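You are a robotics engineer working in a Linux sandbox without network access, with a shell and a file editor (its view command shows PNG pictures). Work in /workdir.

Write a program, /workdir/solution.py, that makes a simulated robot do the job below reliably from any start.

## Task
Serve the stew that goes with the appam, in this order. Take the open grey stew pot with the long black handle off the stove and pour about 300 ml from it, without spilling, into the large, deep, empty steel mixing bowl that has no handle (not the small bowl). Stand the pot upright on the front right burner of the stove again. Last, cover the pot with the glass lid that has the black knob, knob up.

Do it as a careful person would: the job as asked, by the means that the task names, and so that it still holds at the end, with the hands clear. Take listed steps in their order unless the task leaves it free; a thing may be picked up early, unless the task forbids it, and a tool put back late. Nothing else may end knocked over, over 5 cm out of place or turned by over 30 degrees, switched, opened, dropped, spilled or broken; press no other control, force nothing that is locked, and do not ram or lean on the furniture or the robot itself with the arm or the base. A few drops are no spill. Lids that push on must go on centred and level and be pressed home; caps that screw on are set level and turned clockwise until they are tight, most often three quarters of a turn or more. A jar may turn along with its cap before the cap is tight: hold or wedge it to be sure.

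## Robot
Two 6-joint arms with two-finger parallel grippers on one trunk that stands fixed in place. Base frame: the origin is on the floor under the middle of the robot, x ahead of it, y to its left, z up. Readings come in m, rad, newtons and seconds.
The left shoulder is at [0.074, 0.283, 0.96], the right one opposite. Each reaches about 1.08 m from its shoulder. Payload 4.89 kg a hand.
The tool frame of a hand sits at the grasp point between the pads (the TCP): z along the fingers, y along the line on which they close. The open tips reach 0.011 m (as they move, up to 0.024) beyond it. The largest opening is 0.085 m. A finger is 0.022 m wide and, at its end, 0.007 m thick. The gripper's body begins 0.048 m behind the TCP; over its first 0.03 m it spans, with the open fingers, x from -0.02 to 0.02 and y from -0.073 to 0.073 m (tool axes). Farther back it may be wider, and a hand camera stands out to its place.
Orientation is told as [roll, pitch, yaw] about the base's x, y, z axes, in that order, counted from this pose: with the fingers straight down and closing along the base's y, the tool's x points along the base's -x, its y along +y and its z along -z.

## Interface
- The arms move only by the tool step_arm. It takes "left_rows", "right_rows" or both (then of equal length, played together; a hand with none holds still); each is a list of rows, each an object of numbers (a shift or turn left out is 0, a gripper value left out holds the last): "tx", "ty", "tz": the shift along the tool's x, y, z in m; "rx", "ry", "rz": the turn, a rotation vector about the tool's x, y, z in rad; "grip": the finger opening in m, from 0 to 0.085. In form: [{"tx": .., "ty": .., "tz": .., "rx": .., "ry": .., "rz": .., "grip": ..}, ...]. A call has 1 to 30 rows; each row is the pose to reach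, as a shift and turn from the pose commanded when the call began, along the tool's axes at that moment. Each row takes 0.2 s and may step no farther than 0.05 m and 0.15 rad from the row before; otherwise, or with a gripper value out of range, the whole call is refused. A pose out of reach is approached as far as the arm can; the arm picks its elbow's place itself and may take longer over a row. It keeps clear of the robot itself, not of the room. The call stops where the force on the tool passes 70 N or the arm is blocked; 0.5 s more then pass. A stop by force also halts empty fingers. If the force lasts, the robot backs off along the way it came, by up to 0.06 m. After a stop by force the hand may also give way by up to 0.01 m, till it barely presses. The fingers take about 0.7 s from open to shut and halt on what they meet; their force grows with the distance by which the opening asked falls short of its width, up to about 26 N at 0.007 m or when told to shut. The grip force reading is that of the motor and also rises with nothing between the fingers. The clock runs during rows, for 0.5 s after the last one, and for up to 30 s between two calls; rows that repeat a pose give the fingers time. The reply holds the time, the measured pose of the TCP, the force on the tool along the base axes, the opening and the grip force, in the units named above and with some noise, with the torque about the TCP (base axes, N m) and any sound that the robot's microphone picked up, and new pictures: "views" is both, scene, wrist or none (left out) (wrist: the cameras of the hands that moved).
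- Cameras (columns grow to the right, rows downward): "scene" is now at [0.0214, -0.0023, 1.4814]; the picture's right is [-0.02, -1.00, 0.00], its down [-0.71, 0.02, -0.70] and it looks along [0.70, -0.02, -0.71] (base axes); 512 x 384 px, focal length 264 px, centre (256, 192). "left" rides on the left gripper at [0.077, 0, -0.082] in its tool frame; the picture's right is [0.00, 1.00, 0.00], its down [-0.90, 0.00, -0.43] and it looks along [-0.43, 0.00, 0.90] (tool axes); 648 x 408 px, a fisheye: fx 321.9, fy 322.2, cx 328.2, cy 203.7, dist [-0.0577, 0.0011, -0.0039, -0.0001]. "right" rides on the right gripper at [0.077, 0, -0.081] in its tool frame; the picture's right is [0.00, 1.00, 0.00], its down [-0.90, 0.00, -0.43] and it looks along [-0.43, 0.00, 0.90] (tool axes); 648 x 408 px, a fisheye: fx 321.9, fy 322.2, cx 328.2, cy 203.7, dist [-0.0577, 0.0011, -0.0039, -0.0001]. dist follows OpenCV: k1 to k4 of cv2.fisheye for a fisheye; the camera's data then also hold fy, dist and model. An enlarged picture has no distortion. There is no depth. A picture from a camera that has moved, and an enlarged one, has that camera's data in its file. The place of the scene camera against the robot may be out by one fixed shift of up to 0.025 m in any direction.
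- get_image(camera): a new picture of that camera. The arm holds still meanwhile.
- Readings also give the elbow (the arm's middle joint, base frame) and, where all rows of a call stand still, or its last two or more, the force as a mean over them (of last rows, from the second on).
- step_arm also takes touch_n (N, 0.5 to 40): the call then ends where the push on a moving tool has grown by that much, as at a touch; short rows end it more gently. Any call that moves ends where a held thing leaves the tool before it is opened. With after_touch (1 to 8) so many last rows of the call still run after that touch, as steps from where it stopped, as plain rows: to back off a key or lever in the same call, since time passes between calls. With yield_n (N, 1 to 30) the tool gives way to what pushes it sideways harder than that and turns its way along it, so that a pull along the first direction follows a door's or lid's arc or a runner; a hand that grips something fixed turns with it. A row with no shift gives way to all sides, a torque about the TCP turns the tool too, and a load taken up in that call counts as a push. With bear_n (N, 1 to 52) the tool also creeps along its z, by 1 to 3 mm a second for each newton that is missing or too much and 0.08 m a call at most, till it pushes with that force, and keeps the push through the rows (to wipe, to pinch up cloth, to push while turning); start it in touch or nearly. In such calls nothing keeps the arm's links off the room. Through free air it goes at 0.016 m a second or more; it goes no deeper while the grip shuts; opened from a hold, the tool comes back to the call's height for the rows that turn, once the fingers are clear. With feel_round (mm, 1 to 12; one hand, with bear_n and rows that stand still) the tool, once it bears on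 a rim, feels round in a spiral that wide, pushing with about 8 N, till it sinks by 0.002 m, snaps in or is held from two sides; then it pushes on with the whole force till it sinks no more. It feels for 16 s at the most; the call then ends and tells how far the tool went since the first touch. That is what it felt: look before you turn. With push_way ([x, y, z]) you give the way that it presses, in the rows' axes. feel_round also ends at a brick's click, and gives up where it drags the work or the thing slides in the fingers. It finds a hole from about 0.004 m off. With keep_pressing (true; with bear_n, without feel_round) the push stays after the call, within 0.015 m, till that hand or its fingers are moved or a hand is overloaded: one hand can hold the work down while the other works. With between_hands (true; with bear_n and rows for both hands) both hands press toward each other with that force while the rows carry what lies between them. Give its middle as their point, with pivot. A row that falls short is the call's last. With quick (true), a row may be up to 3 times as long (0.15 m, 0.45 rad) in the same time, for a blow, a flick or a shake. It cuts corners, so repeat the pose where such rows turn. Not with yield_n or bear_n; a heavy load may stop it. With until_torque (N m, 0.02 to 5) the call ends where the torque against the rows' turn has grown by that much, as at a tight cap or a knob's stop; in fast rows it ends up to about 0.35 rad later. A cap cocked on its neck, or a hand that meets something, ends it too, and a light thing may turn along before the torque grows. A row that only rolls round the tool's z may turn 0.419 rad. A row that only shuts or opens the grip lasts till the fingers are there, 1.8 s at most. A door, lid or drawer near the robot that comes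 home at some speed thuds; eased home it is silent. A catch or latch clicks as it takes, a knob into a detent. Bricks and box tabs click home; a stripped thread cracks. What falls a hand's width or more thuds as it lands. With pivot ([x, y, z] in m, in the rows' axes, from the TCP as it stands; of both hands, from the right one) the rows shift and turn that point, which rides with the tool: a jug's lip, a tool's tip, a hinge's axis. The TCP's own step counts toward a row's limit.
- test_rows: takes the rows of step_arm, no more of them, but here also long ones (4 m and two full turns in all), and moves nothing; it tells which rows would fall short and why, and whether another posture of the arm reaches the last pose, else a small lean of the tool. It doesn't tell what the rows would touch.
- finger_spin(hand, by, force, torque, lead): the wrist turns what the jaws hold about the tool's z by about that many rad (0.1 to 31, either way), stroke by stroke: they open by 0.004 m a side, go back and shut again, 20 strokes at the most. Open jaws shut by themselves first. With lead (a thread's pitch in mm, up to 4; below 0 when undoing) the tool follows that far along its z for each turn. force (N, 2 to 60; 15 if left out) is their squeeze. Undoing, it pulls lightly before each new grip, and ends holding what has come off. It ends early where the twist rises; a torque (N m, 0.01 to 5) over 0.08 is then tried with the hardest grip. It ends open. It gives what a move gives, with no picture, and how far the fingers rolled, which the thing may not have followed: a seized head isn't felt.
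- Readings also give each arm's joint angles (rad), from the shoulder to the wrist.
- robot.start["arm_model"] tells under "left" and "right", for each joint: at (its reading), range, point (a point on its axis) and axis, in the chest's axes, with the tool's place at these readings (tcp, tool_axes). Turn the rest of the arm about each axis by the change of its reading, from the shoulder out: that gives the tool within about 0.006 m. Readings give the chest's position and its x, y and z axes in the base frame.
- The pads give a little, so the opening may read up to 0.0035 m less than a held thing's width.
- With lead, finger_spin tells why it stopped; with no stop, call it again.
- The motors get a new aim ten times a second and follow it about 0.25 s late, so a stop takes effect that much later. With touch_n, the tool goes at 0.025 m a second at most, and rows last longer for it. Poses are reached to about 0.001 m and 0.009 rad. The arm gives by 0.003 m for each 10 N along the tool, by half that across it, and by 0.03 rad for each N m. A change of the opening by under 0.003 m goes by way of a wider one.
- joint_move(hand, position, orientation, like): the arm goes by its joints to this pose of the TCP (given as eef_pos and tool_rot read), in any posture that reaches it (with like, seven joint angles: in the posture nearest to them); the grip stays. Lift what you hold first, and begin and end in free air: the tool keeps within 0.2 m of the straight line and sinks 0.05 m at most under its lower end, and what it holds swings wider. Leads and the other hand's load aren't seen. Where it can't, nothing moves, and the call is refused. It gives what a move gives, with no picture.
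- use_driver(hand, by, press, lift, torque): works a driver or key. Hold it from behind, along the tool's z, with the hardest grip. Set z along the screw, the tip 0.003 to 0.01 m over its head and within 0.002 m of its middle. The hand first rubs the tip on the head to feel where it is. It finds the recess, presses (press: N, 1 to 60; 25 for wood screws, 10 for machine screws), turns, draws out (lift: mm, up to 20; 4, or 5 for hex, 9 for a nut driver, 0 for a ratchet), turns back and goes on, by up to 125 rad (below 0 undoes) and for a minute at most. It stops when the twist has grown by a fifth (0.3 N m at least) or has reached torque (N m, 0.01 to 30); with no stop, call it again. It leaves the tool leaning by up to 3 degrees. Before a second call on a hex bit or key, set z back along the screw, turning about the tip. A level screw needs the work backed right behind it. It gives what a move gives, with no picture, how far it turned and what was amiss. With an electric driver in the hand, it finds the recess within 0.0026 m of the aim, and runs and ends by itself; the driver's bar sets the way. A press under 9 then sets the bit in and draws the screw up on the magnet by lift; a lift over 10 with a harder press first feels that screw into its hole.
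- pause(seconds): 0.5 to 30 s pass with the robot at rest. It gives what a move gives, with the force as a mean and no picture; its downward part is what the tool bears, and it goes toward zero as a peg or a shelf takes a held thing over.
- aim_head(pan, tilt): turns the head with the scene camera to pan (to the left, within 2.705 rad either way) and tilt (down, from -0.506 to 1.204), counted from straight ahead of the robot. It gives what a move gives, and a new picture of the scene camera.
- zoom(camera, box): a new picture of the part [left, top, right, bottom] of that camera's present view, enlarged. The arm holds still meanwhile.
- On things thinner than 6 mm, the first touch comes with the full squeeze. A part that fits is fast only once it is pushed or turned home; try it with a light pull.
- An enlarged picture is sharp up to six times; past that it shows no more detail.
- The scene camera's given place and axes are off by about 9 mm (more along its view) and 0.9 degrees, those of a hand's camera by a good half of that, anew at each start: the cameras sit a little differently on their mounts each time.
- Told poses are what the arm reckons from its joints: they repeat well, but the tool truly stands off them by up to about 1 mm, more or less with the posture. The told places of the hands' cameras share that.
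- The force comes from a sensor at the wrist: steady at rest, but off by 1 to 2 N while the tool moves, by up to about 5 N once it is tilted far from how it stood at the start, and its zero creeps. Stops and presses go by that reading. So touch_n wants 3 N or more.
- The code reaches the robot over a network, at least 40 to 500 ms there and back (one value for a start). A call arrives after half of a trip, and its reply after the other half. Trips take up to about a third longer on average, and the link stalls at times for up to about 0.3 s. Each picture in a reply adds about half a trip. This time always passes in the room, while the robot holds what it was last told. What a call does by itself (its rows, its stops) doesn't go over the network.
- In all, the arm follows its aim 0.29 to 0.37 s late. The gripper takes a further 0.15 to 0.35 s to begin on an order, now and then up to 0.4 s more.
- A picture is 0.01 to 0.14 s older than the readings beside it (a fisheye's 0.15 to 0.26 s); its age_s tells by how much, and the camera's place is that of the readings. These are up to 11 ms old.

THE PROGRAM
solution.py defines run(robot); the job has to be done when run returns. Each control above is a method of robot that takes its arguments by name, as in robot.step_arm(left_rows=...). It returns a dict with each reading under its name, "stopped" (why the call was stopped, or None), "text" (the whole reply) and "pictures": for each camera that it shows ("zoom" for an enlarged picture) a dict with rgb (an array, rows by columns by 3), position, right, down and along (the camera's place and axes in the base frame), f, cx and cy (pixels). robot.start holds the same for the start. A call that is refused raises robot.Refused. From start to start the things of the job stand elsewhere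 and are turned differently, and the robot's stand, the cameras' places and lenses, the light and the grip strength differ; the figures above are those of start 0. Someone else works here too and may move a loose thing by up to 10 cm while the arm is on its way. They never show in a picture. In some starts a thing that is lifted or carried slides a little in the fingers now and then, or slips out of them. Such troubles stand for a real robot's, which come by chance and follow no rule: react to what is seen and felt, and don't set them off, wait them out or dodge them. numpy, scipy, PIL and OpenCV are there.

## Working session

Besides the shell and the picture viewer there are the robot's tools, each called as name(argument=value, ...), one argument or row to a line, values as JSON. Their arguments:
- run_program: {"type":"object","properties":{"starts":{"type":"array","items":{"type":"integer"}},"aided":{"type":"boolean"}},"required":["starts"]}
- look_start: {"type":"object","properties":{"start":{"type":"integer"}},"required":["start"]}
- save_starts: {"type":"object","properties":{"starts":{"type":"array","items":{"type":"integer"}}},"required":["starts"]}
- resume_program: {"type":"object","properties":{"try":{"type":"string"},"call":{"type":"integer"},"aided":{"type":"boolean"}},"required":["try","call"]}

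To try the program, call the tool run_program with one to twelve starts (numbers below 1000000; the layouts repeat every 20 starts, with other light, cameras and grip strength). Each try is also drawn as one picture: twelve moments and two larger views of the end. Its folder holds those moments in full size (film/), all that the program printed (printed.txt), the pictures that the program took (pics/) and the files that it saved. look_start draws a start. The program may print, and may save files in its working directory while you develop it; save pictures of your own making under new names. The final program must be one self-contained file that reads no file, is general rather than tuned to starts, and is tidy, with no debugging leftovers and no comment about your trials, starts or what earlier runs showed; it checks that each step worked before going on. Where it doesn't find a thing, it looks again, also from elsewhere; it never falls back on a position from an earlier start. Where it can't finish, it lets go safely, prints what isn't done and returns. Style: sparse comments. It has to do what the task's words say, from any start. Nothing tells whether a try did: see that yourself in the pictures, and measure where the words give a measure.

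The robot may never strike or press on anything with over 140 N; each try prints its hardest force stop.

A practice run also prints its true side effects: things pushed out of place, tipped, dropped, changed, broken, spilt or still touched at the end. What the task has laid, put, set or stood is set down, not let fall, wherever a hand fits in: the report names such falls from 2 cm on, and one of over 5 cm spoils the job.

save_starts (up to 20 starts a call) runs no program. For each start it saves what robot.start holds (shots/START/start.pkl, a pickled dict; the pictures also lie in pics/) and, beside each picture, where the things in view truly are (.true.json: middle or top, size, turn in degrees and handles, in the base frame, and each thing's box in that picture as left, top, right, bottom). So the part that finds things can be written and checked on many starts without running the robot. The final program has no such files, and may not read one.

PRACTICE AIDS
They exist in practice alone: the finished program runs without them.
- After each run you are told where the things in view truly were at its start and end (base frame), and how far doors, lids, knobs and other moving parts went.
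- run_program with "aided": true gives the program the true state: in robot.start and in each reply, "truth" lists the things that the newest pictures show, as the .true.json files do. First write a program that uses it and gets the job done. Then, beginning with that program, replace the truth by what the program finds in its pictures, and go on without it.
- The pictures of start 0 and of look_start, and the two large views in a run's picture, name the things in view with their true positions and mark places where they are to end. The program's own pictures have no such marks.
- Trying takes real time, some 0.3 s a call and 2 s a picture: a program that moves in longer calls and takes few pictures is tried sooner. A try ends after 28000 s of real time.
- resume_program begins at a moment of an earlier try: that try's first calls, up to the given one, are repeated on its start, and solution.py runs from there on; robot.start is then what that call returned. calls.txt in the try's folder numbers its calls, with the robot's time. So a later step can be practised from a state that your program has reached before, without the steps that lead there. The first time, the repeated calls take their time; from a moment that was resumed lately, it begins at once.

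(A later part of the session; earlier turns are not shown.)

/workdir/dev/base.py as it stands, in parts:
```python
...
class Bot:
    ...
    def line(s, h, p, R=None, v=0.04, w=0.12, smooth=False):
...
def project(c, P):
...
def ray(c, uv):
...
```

```bash
cd /workdir/runs/002_start0; ls . pics; head -c 2500 printed.txt; cat calls.txt | head -20; cat > /workdir/dev/mont.py <<'EOF'
import sys, cv2, numpy as np
out, cols, w = sys.argv[1], int(sys.argv[2]), int(sys.argv[3])
ims = [cv2.imread(f) for f in sys.argv[4:]]
ims = [cv2.resize(i, (w, int(i.shape[0] * w / i.shape[1])), interpolation=cv2.INTER_AREA if i.shape[1] > w else cv2.INTER_CUBIC) for i in ims]
h = max(i.shape[0] for i in ims)
ims = [np.pad(i, ((0, h - i.shape[0]), (0, 0), (0, 0))) for i in ims]
while len(ims) % cols: ims.append(ims[0] * 0)
cv2.imwrite(out, np.vstack([np.hstack(ims[i:i + cols]) for i in range(0, len(ims), cols)]))
EOF
python3 /workdir/dev/mont.py /workdir/pics/a.png 3 600 l?z.png; python3 /workdir/dev/mont.py /workdir/pics/b.png 3 600 s0.png s0z.png lid?z.png bowl?z.png; python3 -c "
import pickle
p=pickle.load(open('l0z.pkl','rb')); print({k:(v.shape if k=='rgb' else v) for k,v in p.items() if k!='truth'})
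p=pickle.load(open('s0z.pkl','rb')); print({k:(v.shape if k=='rgb' else v) for k,v in p.items() if k!='truth'})"
```

```text
.:
bowl0.pkl
bowl0.png
bowl0z.pkl
bowl0z.png
bowl1.pkl
bowl1.png
bowl1z.pkl
bowl1z.png
calls.txt
film
film.png
l0.pkl
l0.png
l0z.pkl
l0z.png
l1.pkl
l1.png
l1z.pkl
l1z.png
l2.pkl
l2.png
l2z.pkl
l2z.png
l3.pkl
l3.png
l3z.pkl
l3z.png
l4.pkl
l4.png
l4z.pkl
l4z.png
l5.pkl
l5.png
l5z.pkl
l5z.png
lid0.pkl
lid0.png
lid0z.pkl
lid0z.png
lid1.pkl
lid1.png
lid1z.pkl
lid1z.png
pics
printed.txt
s0.pkl
s0.png
s0z.pkl
s0z.png
solution.py

pics:
000_left.json
000_left.png
000_right.json
000_right.png
000_scene.json
000_scene.png
004_scene.json
004_scene.png
005_scene.json
005_scene.png
006_zoom.json
006_zoom.png
008_left.json
008_left.png
009_zoom.json
009_zoom.png
012_left.json
012_left.png
013_zoom.json
013_zoom.png
015_left.json
015_left.png
016_zoom.json
016_zoom.png
019_left.json
019_left.png
020_zoom.json
020_zoom.png
022_left.json
022_left.png
023_zoom.json
023_zoom.png
026_left.json
026_left.png
027_zoom.json
027_zoom.png
031_right.json
031_right.png
032_zoom.json
032_zoom.png
034_right.json
034_right.png
035_zoom.json
035_zoom.png
038_right.json
038_right.png
039_zoom.json
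039_zoom.png
041_right.json
041_right.png
042_zoom.json
042_zoom.png
dict_keys(['stopped', 'text', 'clock', 'left_eef_pos', 'left_tool_rot', 'left_contact_force', 'left_moment', 'left_opening', 'left_finger_force', 'left_joint angles', 'left_elbow', 'right_eef_pos', 'right_tool_rot', 'right_contact_force', 'right_moment', 'right_opening', 'right_finger_force', 'right_joint angles', 'right_elbow', 'chest position', 'chest axes', 'head pan, tilt', 'truth', 'pictures', 'arm_model'])
[{'name': 'stew pot', 'centre': [0.743, 0.354, 0.985], 'size': [0.208, 0.254, 0.092], 'yaw': -90.0, 'tilt': 2, 'foot_top_z': [0.936, 1.034]}, {'name': 'steel mixing bowl', 'centre': [0.545, 0.046, 0.847], 'size': [0.192, 0.187, 0.093], 'yaw': 88.0, 'tilt': 0, 'foot_top_z': [0.8, 0.893]}, {'name': 'large glass lid', 'centre': [0.531, -0.365, 0.829], 'size': [0.206, 0.206, 0.057], 'yaw': -78.0, 'tilt': 0, 'foot_top_z': [0.8, 0.857]}, {'name': 'front right burner knob', 'centre': [0.616, 0.34, 0.854], 'handles': [[0.607, 0.34, 0.854]], 'moves': 'turns', 'axis': [-1.0, 0.0, 0.0], 'pivot': [0.628, 0.34, 0.854], 'now': 0.0, 'shut_open': [0.0, 150.0]}]
clock: 6.9
left_eef_pos: [0.3496, 0.5495, 1.2497]
left_tool_rot: [0.0, 0.0, 0.0]
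left_contact_force: [-0.4, 0.8, -0.2]
left_moment: [-0.11, -0.03, 0.0]
left_opening: 0.0853
left_finger_force: 0.0
left_joint angles: [-0.857, -0.429, 0.0, 1.62, 1.192, 1.571, -0.857]
left_elbow: [-0.05, 0.282, 1.3459]
right_eef_pos: [0.35, -0.3997, 1.2501]
right_tool_rot: [0.0, 0.0, 0.0]
right_contact_force: [0.1, -0.3, -0.9]
right_moment: [0.05, 0.01, -0.01]
right_opening: 0.0853
right_finger_force: 0.0
right_joint angles: [-0.408, -0.492, 0.0, 1.649, 1.157, 1.571, -0.408]
right_elbow: [-0.122, -0.3339, 1.334]
chest position: [0.0002, 0.0, 0.9601]
chest axes: [[1.0, 0.0, 0.0], [0.0, 1.0, 0.0], [0.0, 0.0, 1.0]]
head pan, tilt: [0.25, 0.7]
0 [0.69859873 0.37       1.19953113] [ 0.         -0.01967986  0.        ] clock: 11.2
left_eef_pos: [0.6984, 0.3693, 1.1997]
left_tool_rot: [0.0, -0.014, 0.002]
left_contact_force: [-0.7, 0.4, 0.2]
left_moment: [-0.11, -0.09, -0.01]
left_opening: 0.0853
left_finger_force: 0.0
left_joint angles: [-0.133, 0.333, 0.0, 1.035, 1.382, 1.569, -0.131]
left_elbow: [0.199, 0.4312, 1.3621]
right_eef_pos: [0.3497, -0.3997, 1.2502]
right_tool_rot: [-0.001, 0.0, 0.0]
right_contact_force: [0.6, -0.2, 0.3]
right_moment: [0.01, 0.08, -0.01]
right_opening: 0.0853
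right_finger_force: 0.0
right_joint angles: [-0.408, -0.492, 0.0, 1.649, 1.157, 1.573, -0.408]
right_elbow: [-0.122, -0.3339, 1.334]
left joints all1 2.9 s step_arm
2 5.3 s step_arm
3 6.9 s aim_head
4 7.5 s get_image
5 8.0 s zoom
6 11.2 s step_arm
7 11.5 s get_image
8 12.1 s zoom
9 14.1 s step_arm
10 14.6 s get_image
11 15.1 s zoom
12 17.4 s step_arm
13 17.8 s get_image
14 18.4 s zoom
15 21.6 s step_arm
16 22.0 s get_image
17 22.6 s zoom
18 25.1 s step_arm
19 25.5 s get_image
20 26.1 s zoom
{'position': array([0.6207, 0.3689, 1.2803]), 'right': array([-0.0025,  1.    , -0.0012]), 'down': array([0.8961, 0.0027, 0.4439]), 'along': array([ 4.439e-01,  1.000e-04, -8.961e-01]), 'f': 548.2, 'cx': 321.9, 'cy': 323.1, 'age_s': 0.213, 'rgb': (648, 648, 3)}
{'position': array([0.0243, 0.0283, 1.4918]), 'right': array([ 0.248 , -0.9688,  0.    ]), 'down': array([-0.624 , -0.1597, -0.765 ]), 'along': array([ 0.7411,  0.1897, -0.6441]), 'f': 1056.4, 'cx': 432.0, 'cy': 332.0, 'age_s': 0.08, 'rgb': (384, 512, 3)}
```

View /workdir/pics/a.png

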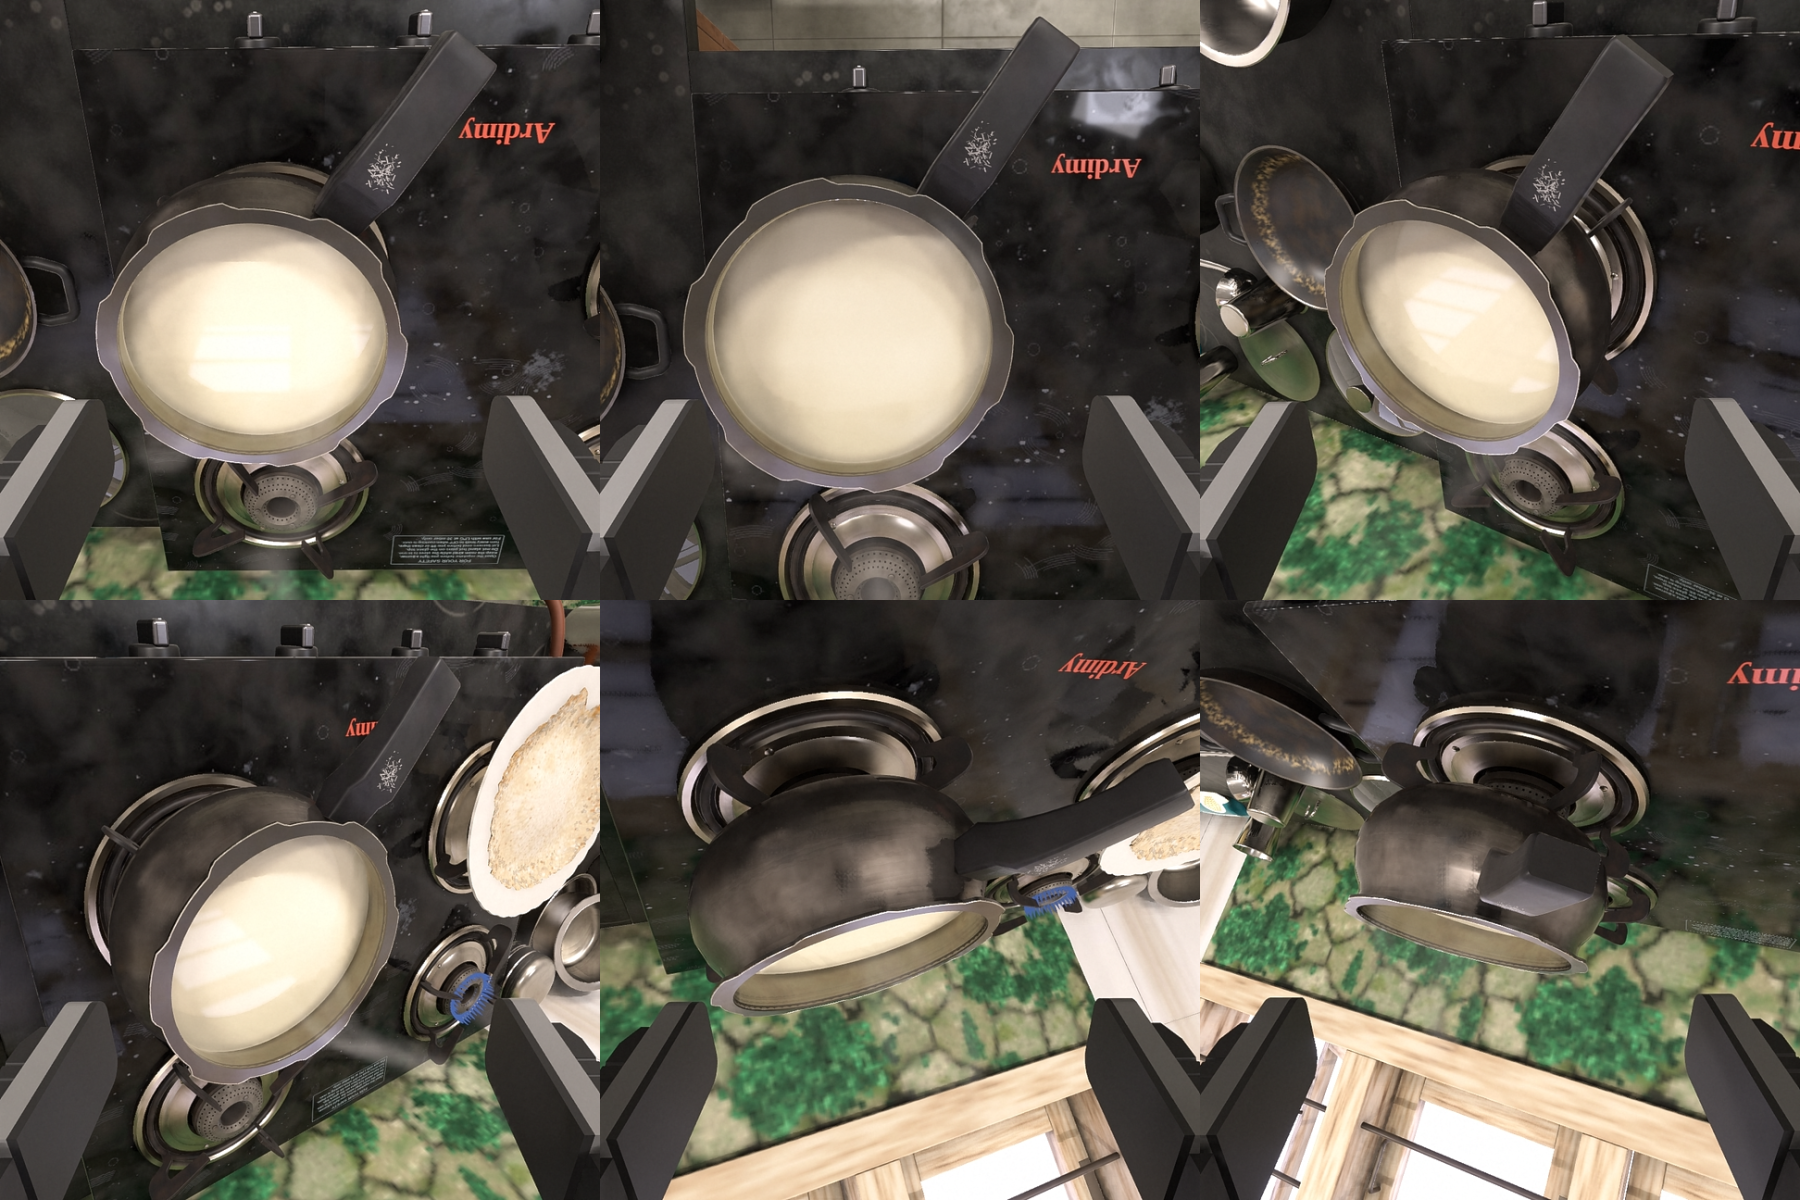

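View /workdir/pics/b.png

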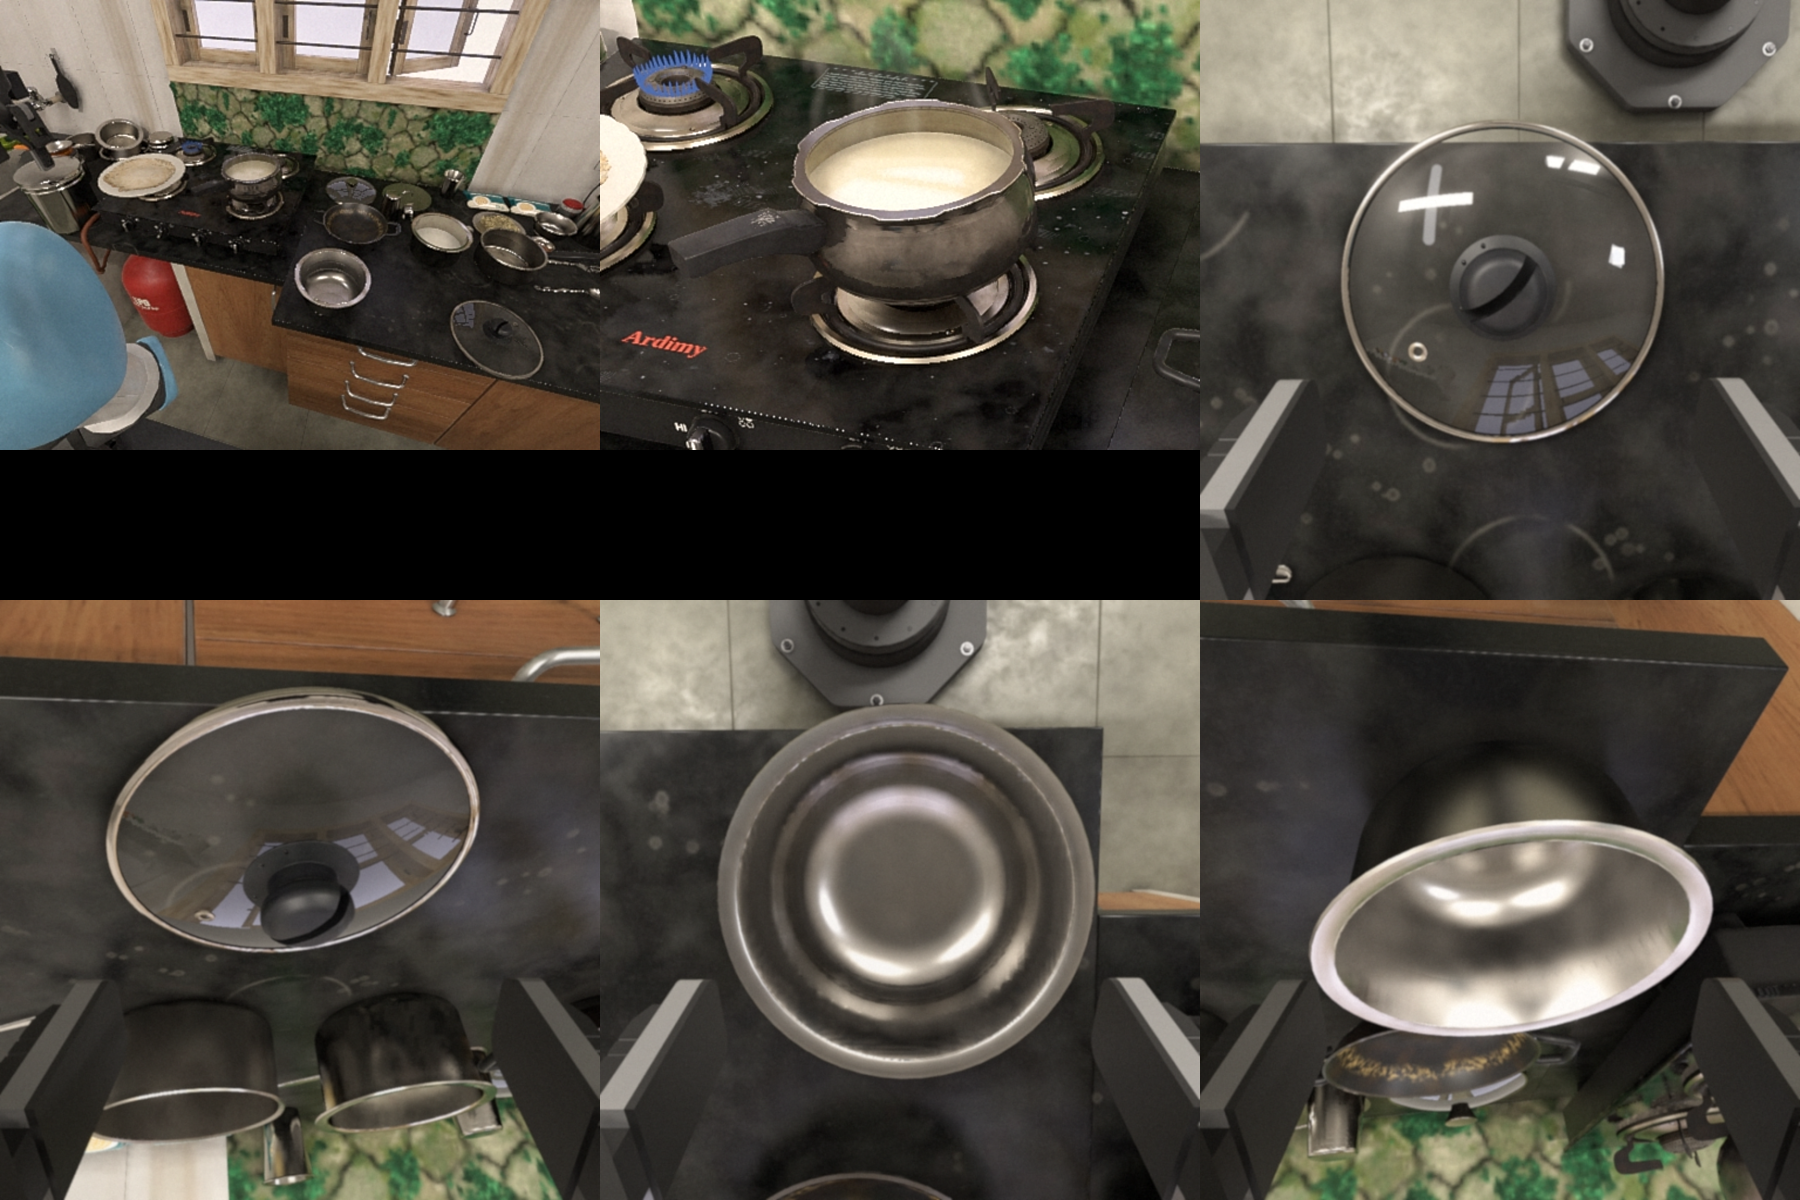

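```bash
cd /workdir/runs/002_start0; cat > /workdir/dev/grid.py <<'EOF'
import sys, cv2, numpy as np
def grid(f, box, s, gamma=0.6):
    im = cv2.imread(f)
    x0, y0, x1, y1 = box
    c = cv2.resize(im[y0:y1, x0:x1], None, fx=s, fy=s, interpolation=cv2.INTER_CUBIC)
    c = (255 * (c / 255.) ** gamma).astype(np.uint8)
    for x in range((x0 + 19) // 20 * 20, x1, 20):
        X = int((x - x0 + .5) * s); cv2.line(c, (X, 0), (X, 8), (0, 255, 255), 1); cv2.putText(c, str(x), (X - 12, 20), 0, 0.35, (0, 255, 255))
        for y in range((y0 + 19) // 20 * 20, y1, 20):
            cv2.circle(c, (X, int((y - y0 + .5) * s)), 1, (0, 255, 0), -1)
    for y in range((y0 + 19) // 20 * 20, y1, 20):
        Y = int((y - y0 + .5) * s); cv2.putText(c, str(y), (2, Y + 4), 0, 0.35, (0, 255, 255))
    return c
EOF
python3 - <<'EOF'
import sys; sys.path.insert(0,'/workdir/dev')
from grid import *
a=grid('l0z.png',(300,10,560,270),3); b=grid('l1z.png',(300,0,560,260),3); c=grid('l4z.png',(360,120,620+20,380),3)[:,:780]; d=grid('l3z.png',(300,40,560,300),3)
c=grid('l4z.png',(380,120,640,380),3)
cv2.imwrite('/workdir/pics/a.png',np.vstack([np.hstack([a,b]),np.hstack([c,d])]))
EOF
```

```text
(no output)
```

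View /workdir/pics/a.png

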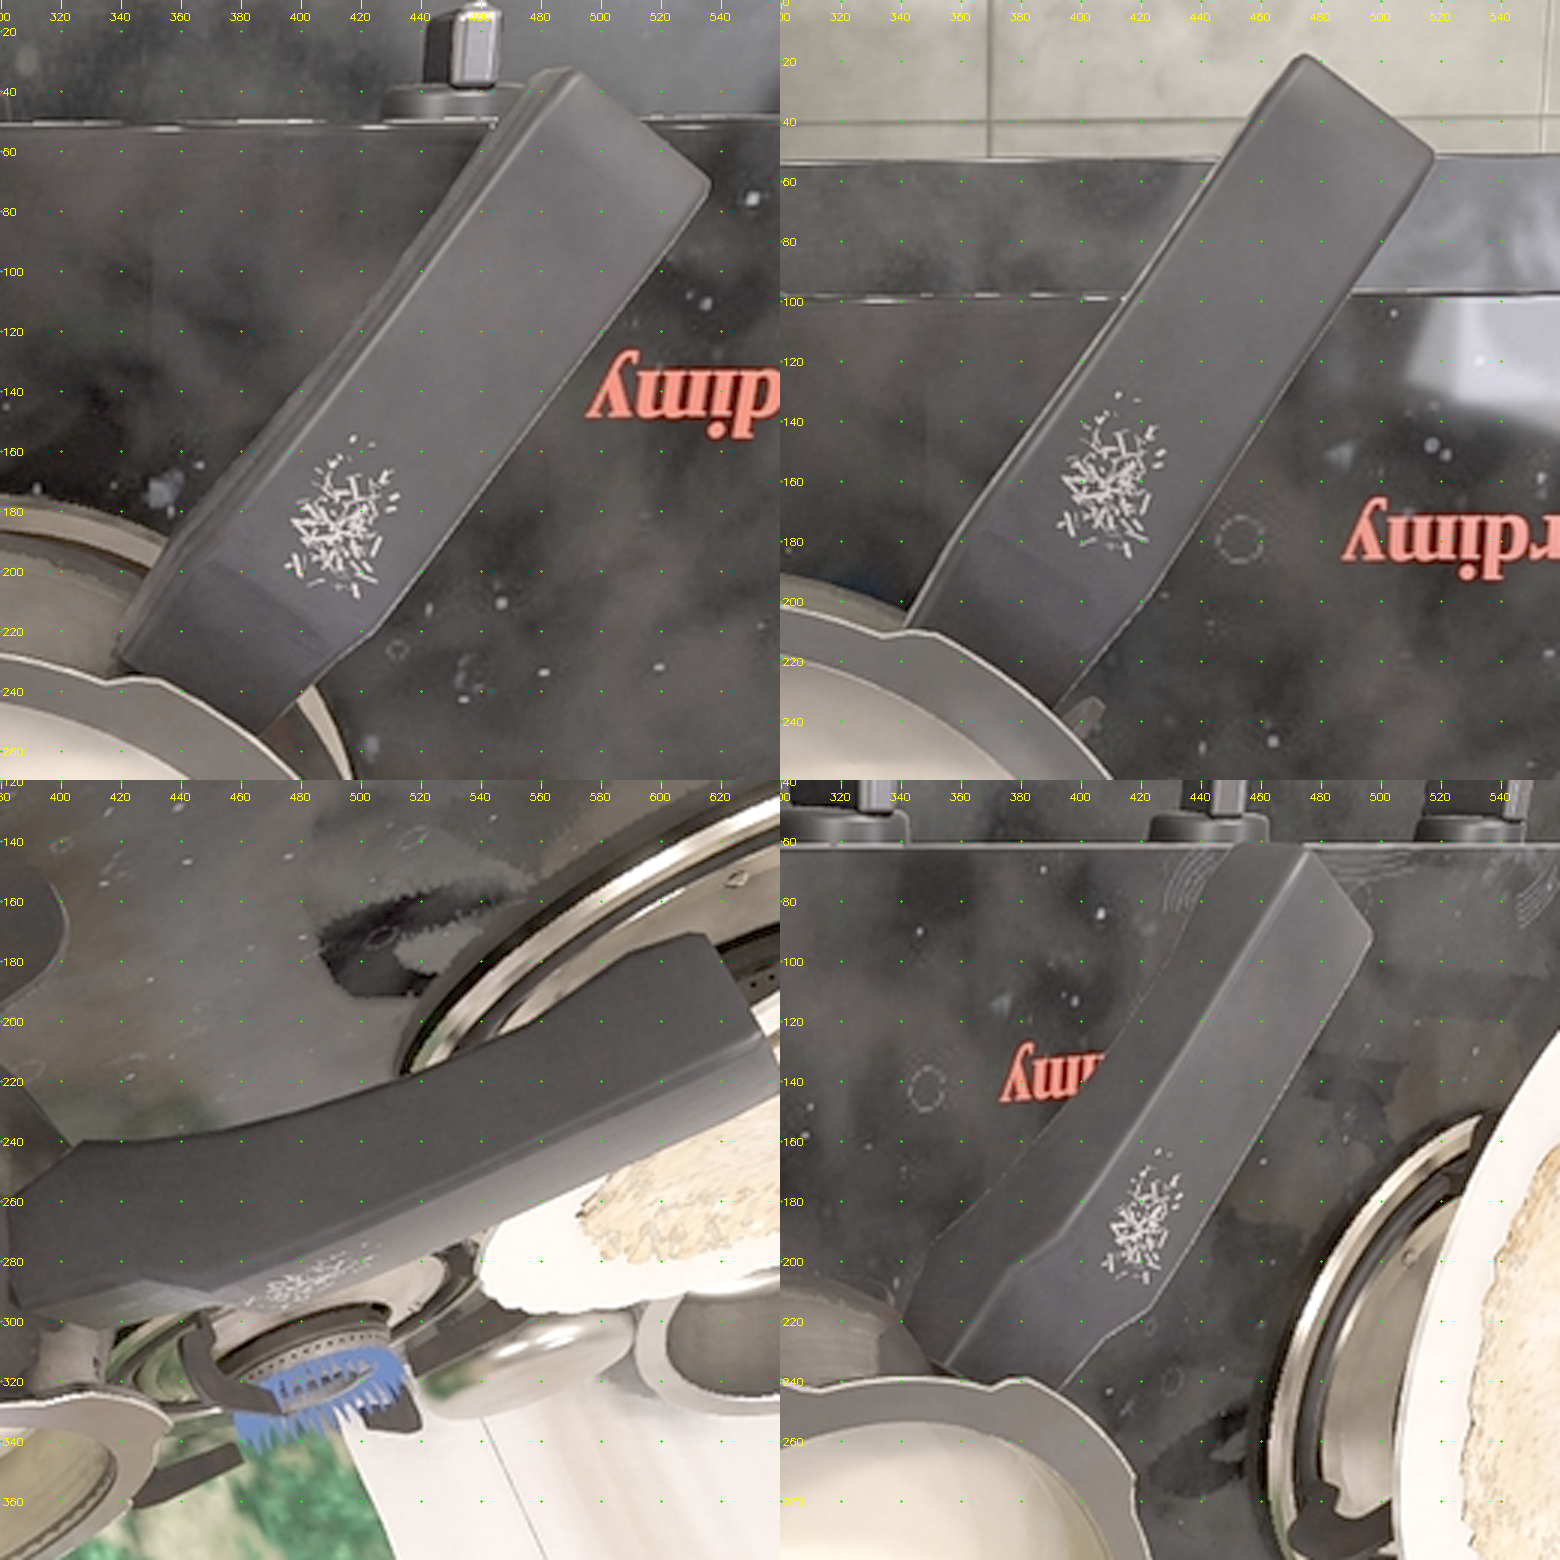

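```bash
cd /workdir/runs/002_start0; cat > /workdir/dev/tri.py <<'EOF'
import sys; sys.path.insert(0,'/workdir/dev')
from base import *
np.set_printoptions(precision=4, suppress=True, linewidth=150)
def tri(obs):
    A=np.zeros((3,3)); b=np.zeros(3)
    for c,uv in obs:
        d=ray(c,np.array(uv,float)); M=np.eye(3)-np.outer(d,d); A+=M; b+=M@c['position']
    P=np.linalg.solve(A,b)
    return P,[round(float(np.linalg.norm(project(c,P)-uv)),1) for c,uv in obs]
def L(n): return pickle.load(open(n+'.pkl','rb'))
EOF
python3 - <<'EOF'
import sys; sys.path.insert(0,'/workdir/dev')
from tri import *
from scipy.optimize import least_squares
c=[L(f'l{k}z') for k in range(6)]
A=tri([(c[0],(490,33)),(c[1],(474,19)),(c[3],(475,63)),(c[4],(632,207))]);print('end top near',A)
B=tri([(c[0],(536,71)),(c[1],(517,51)),(c[3],(497,91))]);print('end top far',B)
C=tri([(c[0],(424,220)),(c[1],(423,198)),(c[3],(423,216))]);print('kink far',C)
D=tri([(c[0],(379,184)),(c[1],(380,166)),(c[3],(393,192)),(c[4],(452,294))]);print('kink near',D)
print('scuff',tri([(c[0],(413,185)),(c[1],(409,161)),(c[3],(421,189)),(c[4],(482,287))]))
print('end bottom near',tri([(c[3],(452,62)),(c[4],(613,171))]))
print('bottom root',tri([(c[3],(350,195)),(c[4],(407,240))]))
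# near side plane
d=(D[0]-A[0]); d[2]=0; d/=np.linalg.norm(d); n=np.array([-d[1],d[0],0]); print(np.degrees(np.arctan2(-d[1],-d[0])))
ctr=np.array([0.786,0.335,0])
for uv in [(632,207),(613,171),(590,177),(560,199),(515,218),(460,235),(407,240),(385,258),(387,295),(428,286),(452,294),(540,252)]:
    r=ray(c[4],np.array(uv,float)); t=((A[0]-c[4]['position'])@n)/(r@n); P=c[4]['position']+t*r; print(uv,P,(P-ctr)@-d)
# rim: outer points on l0, l1, l3 , l2 by hand-less fit: draw circles
for k in range(4):
    im=cv2.imread(f'l{k}z.png')
    g=im.astype(float); m=((g[...,2]>140)&(g[...,2]-g[...,0]>15)).astype(np.uint8)
    n_,lab,st,ce=cv2.connectedComponentsWithStats(m); 
    u=project(c[k],[0.786,0.335,1.0]).astype(int); l=lab[u[1],u[0]]
    cv2.imwrite(f'/workdir/pics/t{k}.png',im)
EOF
```

```text
end top near (array([0.614 , 0.4371, 1.0281]), [0.7, 0.4, 0.6, 0.6])
end top far (array([0.6275, 0.4577, 1.0284]), [0.8, 0.7, 0.3])
kink far (array([0.6925, 0.4179, 1.0238]), [0.8, 0.4, 0.6])
kink near (array([0.6766, 0.3955, 1.0247]), [2.5, 3.6, 3.6, 3.7])
scuff (array([0.6755, 0.4109, 1.026 ]), [0.6, 1.2, 1.2, 1.4])
end bottom near (array([0.6143, 0.4381, 1.0114]), [0.2, 0.3])
bottom root (array([0.6839, 0.3886, 0.9933]), [0.1, 0.2])
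146.3698880338283
(632, 207) [0.6141 0.4371 1.028 ] 0.1996746037549792
(613, 171) [0.6138 0.4372 1.0117] 0.19997833979844415
(590, 177) [0.6202 0.433  1.0093] 0.19233536220984873
(560, 199) [0.6308 0.4259 1.0114] 0.17953445373348415
(515, 218) [0.646  0.4158 1.0092] 0.16129270088754744
(460, 235) [0.6657 0.4027 1.0036] 0.13767460759348496
(407, 240) [0.6854 0.3896 0.9924] 0.11404520673642986
(385, 258) [0.6966 0.3821 0.9947] 0.10050871699505279
(387, 295) [0.7012 0.3791 1.012 ] 0.09504962071017319
(428, 286) [0.6841 0.3905 1.0178] 0.11556278876842623
(452, 294) [0.6767 0.3954 1.0264] 0.12449183489414432
(540, 252) [0.6434 0.4175 1.0274] 0.16441014661455844
```

```bash
cd /workdir/runs/002_start0; python3 - <<'EOF'
import sys; sys.path.insert(0,'/workdir/dev')
from grid import *
a=grid('l0z.png',(80,160,480,560),2,0.8); b=grid('l1z.png',(70,160,470,560),2,.8); c=grid('l4z.png',(60,80,460,480),2,.6); d=grid('l3z.png',(60,160,460,560),2,.8)
cv2.imwrite('/workdir/pics/a.png',np.vstack([np.hstack([a,b]),np.hstack([c,d])]))
EOF
```

```text
(no output)
```

View /workdir/pics/a.png

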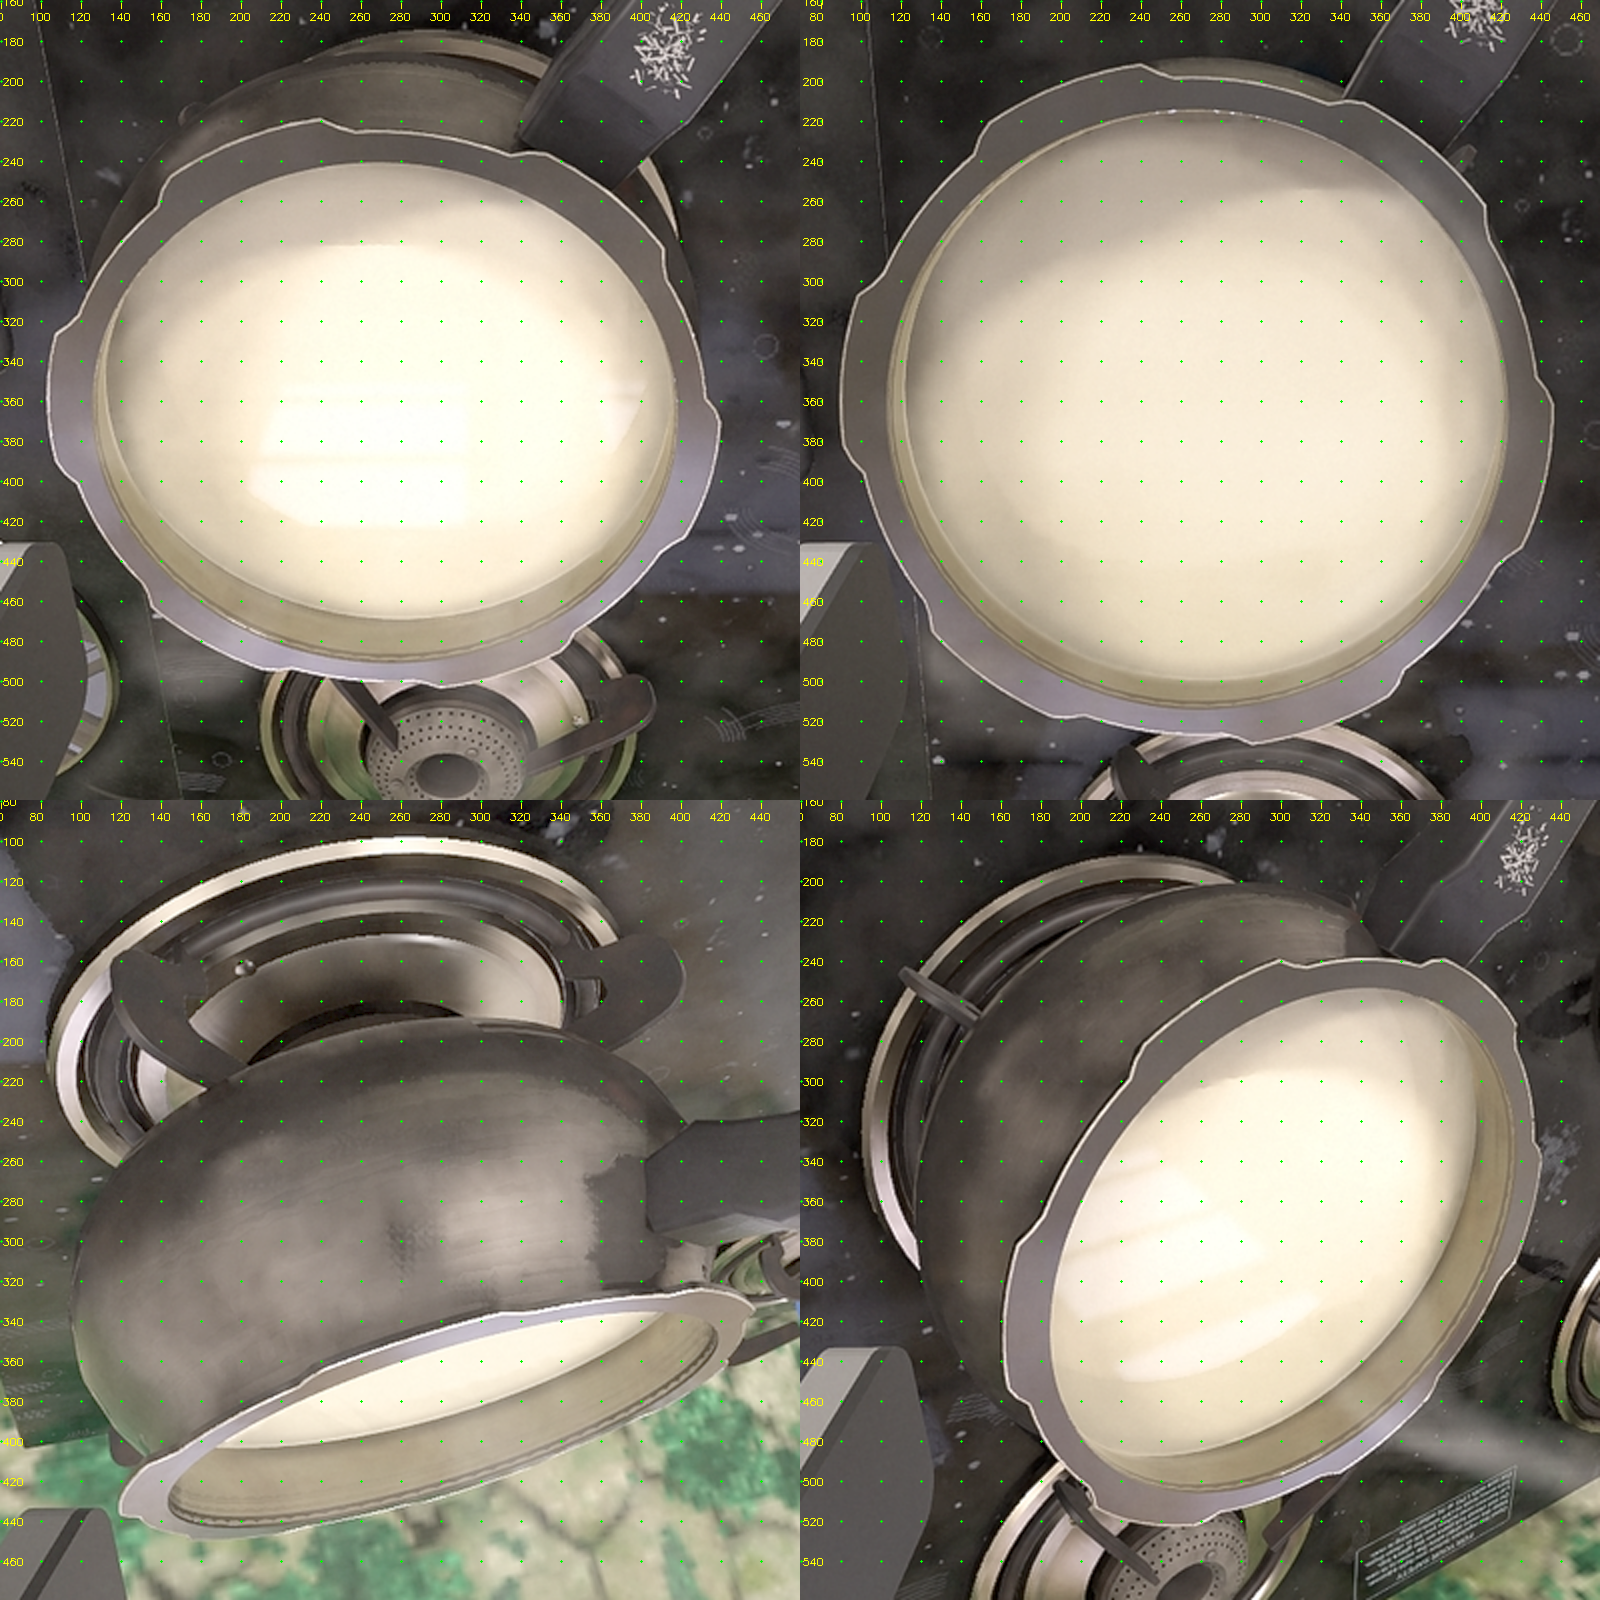

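```bash
cd /workdir/runs/002_start0; python3 - <<'EOF'
import sys; sys.path.insert(0,'/workdir/dev')
from tri import *
from scipy.optimize import least_squares
c=[L(f'l{k}z') for k in range(6)]
def fit(obs,x0,tilt=True):
    def res(x):
        n=np.array([x[4],x[5],1.]) if tilt else np.array([0,0,1.]); n/=np.linalg.norm(n); out=[]
        for cam,pts in obs:
            r=ray(cam,np.array(pts,float)); t=((x[:3]-cam['position'])@n)/(r@n); P=cam['position']+t[:,None]*r
            out+=list(np.linalg.norm(P-x[:3],axis=1)-x[3])
        return out
    s=least_squares(res,x0); return s.x,np.std(s.fun)
x0=[.78,.335,1.03,.07,0,0]
print('inner',fit([(c[0],[(265,240),(126,370),(418,370),(280,490),(180,466),(360,470),(180,267),(360,267)]),(c[1],[(265,214),(113,365),(423,365),(270,514),(160,471),(380,469),(160,254),(380,263)]),(c[3],[(342,254),(184,435),(250,505),(416,345),(260,292),(360,459)]),(c[4],[(144,430),(417,345),(280,358),(300,419)])],x0))
print('liquid',fit([(c[0],[(280,468),(132,355),(200,454),(360,447),(415,380)]),(c[1],[(270,499),(122,350),(180,472),(360,468),(420,380)]),(c[3],[(240,487),(397,320),(340,435),(380,380)]),(c[4],[(200,403),(300,383),(360,356)])],[.78,.335,1.0,.07,0,0],False))
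for n,o in dict(a=[(0,(240,219)),(1,(240,191)),(3,(300,240))],b=[(0,(163,250)),(1,(165,221)),(3,(231,282))],c=[(0,(107,327)),(1,(99,307)),(3,(168,383))],d=[(0,(411,283)),(1,(412,264)),(3,(417,273))],e=[(0,(439,372)),(1,(446,363)),(3,(429,340))],f=[(0,(300,503)),(1,(297,531))]).items():
    print(n,tri([(c[k],uv) for k,uv in o]))
print('outer',fit([(c[0],[(200,226),(104,360),(180,480),(340,494),(430,410),(380,252)]),(c[1],[(200,201),(90,365),(170,503),(335,520),(441,400),(385,232)]),(c[3],[(262,256),(162,420),(235,522),(425,375),(405,255)])],x0))
print('outer between',fit([(c[0],[(290,226),(135,286),(135,433),(425,330)]),(c[1],[(295,201),(135,260),(120,440),(435,320)]),(c[3],[(340,240),(195,340),(370,466)])],x0))
print('burner ring',fit([(c[0],[(285,174),(220,185),(400,240)]),(c[3],[(235,187),(91,340),(140,226),(118,392)]),(c[4],[(265,97),(83,205),(160,123),(365,150)])],[.79,.35,.9,.09,0,0],False))
EOF
```

```text
inner (array([0.7783, 0.3434, 1.0322, 0.0776, 0.0032, 0.0439]), np.float64(0.0007535979058744609))
liquid (array([0.7797, 0.3406, 1.0043, 0.0829, 0.    , 0.    ]), np.float64(0.0018357866839980664))
a (array([0.6898, 0.3308, 1.0323]), [0.5, 0.7, 0.8])
b (array([0.7039, 0.2945, 1.033 ]), [2.4, 0.9, 2.1])
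c (array([0.745 , 0.2609, 1.0339]), [0.6, 0.1, 0.7])
d (array([0.7237, 0.413 , 1.029 ]), [1.4, 1.0, 0.6])
e (array([0.7741, 0.4318, 1.0286]), [0.5, 0.3, 0.2])
f (array([0.8663, 0.3561, 1.0306]), [0.3, 0.2])
outer (array([ 0.7762,  0.3429,  1.0332,  0.0879, -0.0256,  0.0173]), np.float64(0.0002810272018774281))
outer between (array([ 0.7773,  0.3433,  1.0342,  0.0844, -0.0271,  0.0004]), np.float64(0.0004391512294796818))
burner ring (array([0.7861, 0.3451, 0.8988, 0.0912, 0.    , 0.    ]), np.float64(0.0018271952906405953))
```

```bash
cd /workdir/runs/002_start0; python3 - <<'EOF'
import sys; sys.path.insert(0,'/workdir/dev')
from grid import *
a=grid('lid0z.png',(130,110,530,510),2,0.7); b=grid('lid1z.png',(110,60,530,480),2,.6)[:800,:800]; c=grid('bowl0z.png',(120,100,540,520),2,.8)[:800,:800]; d=grid('lid1z.png',(240,240,400,400),5,.5)
cv2.imwrite('/workdir/pics/a.png',np.vstack([np.hstack([a,b]),np.hstack([grid('lid0z.png',(245,230,405,390),5,.5),d])]))
EOF
```

```text
(no output)
```

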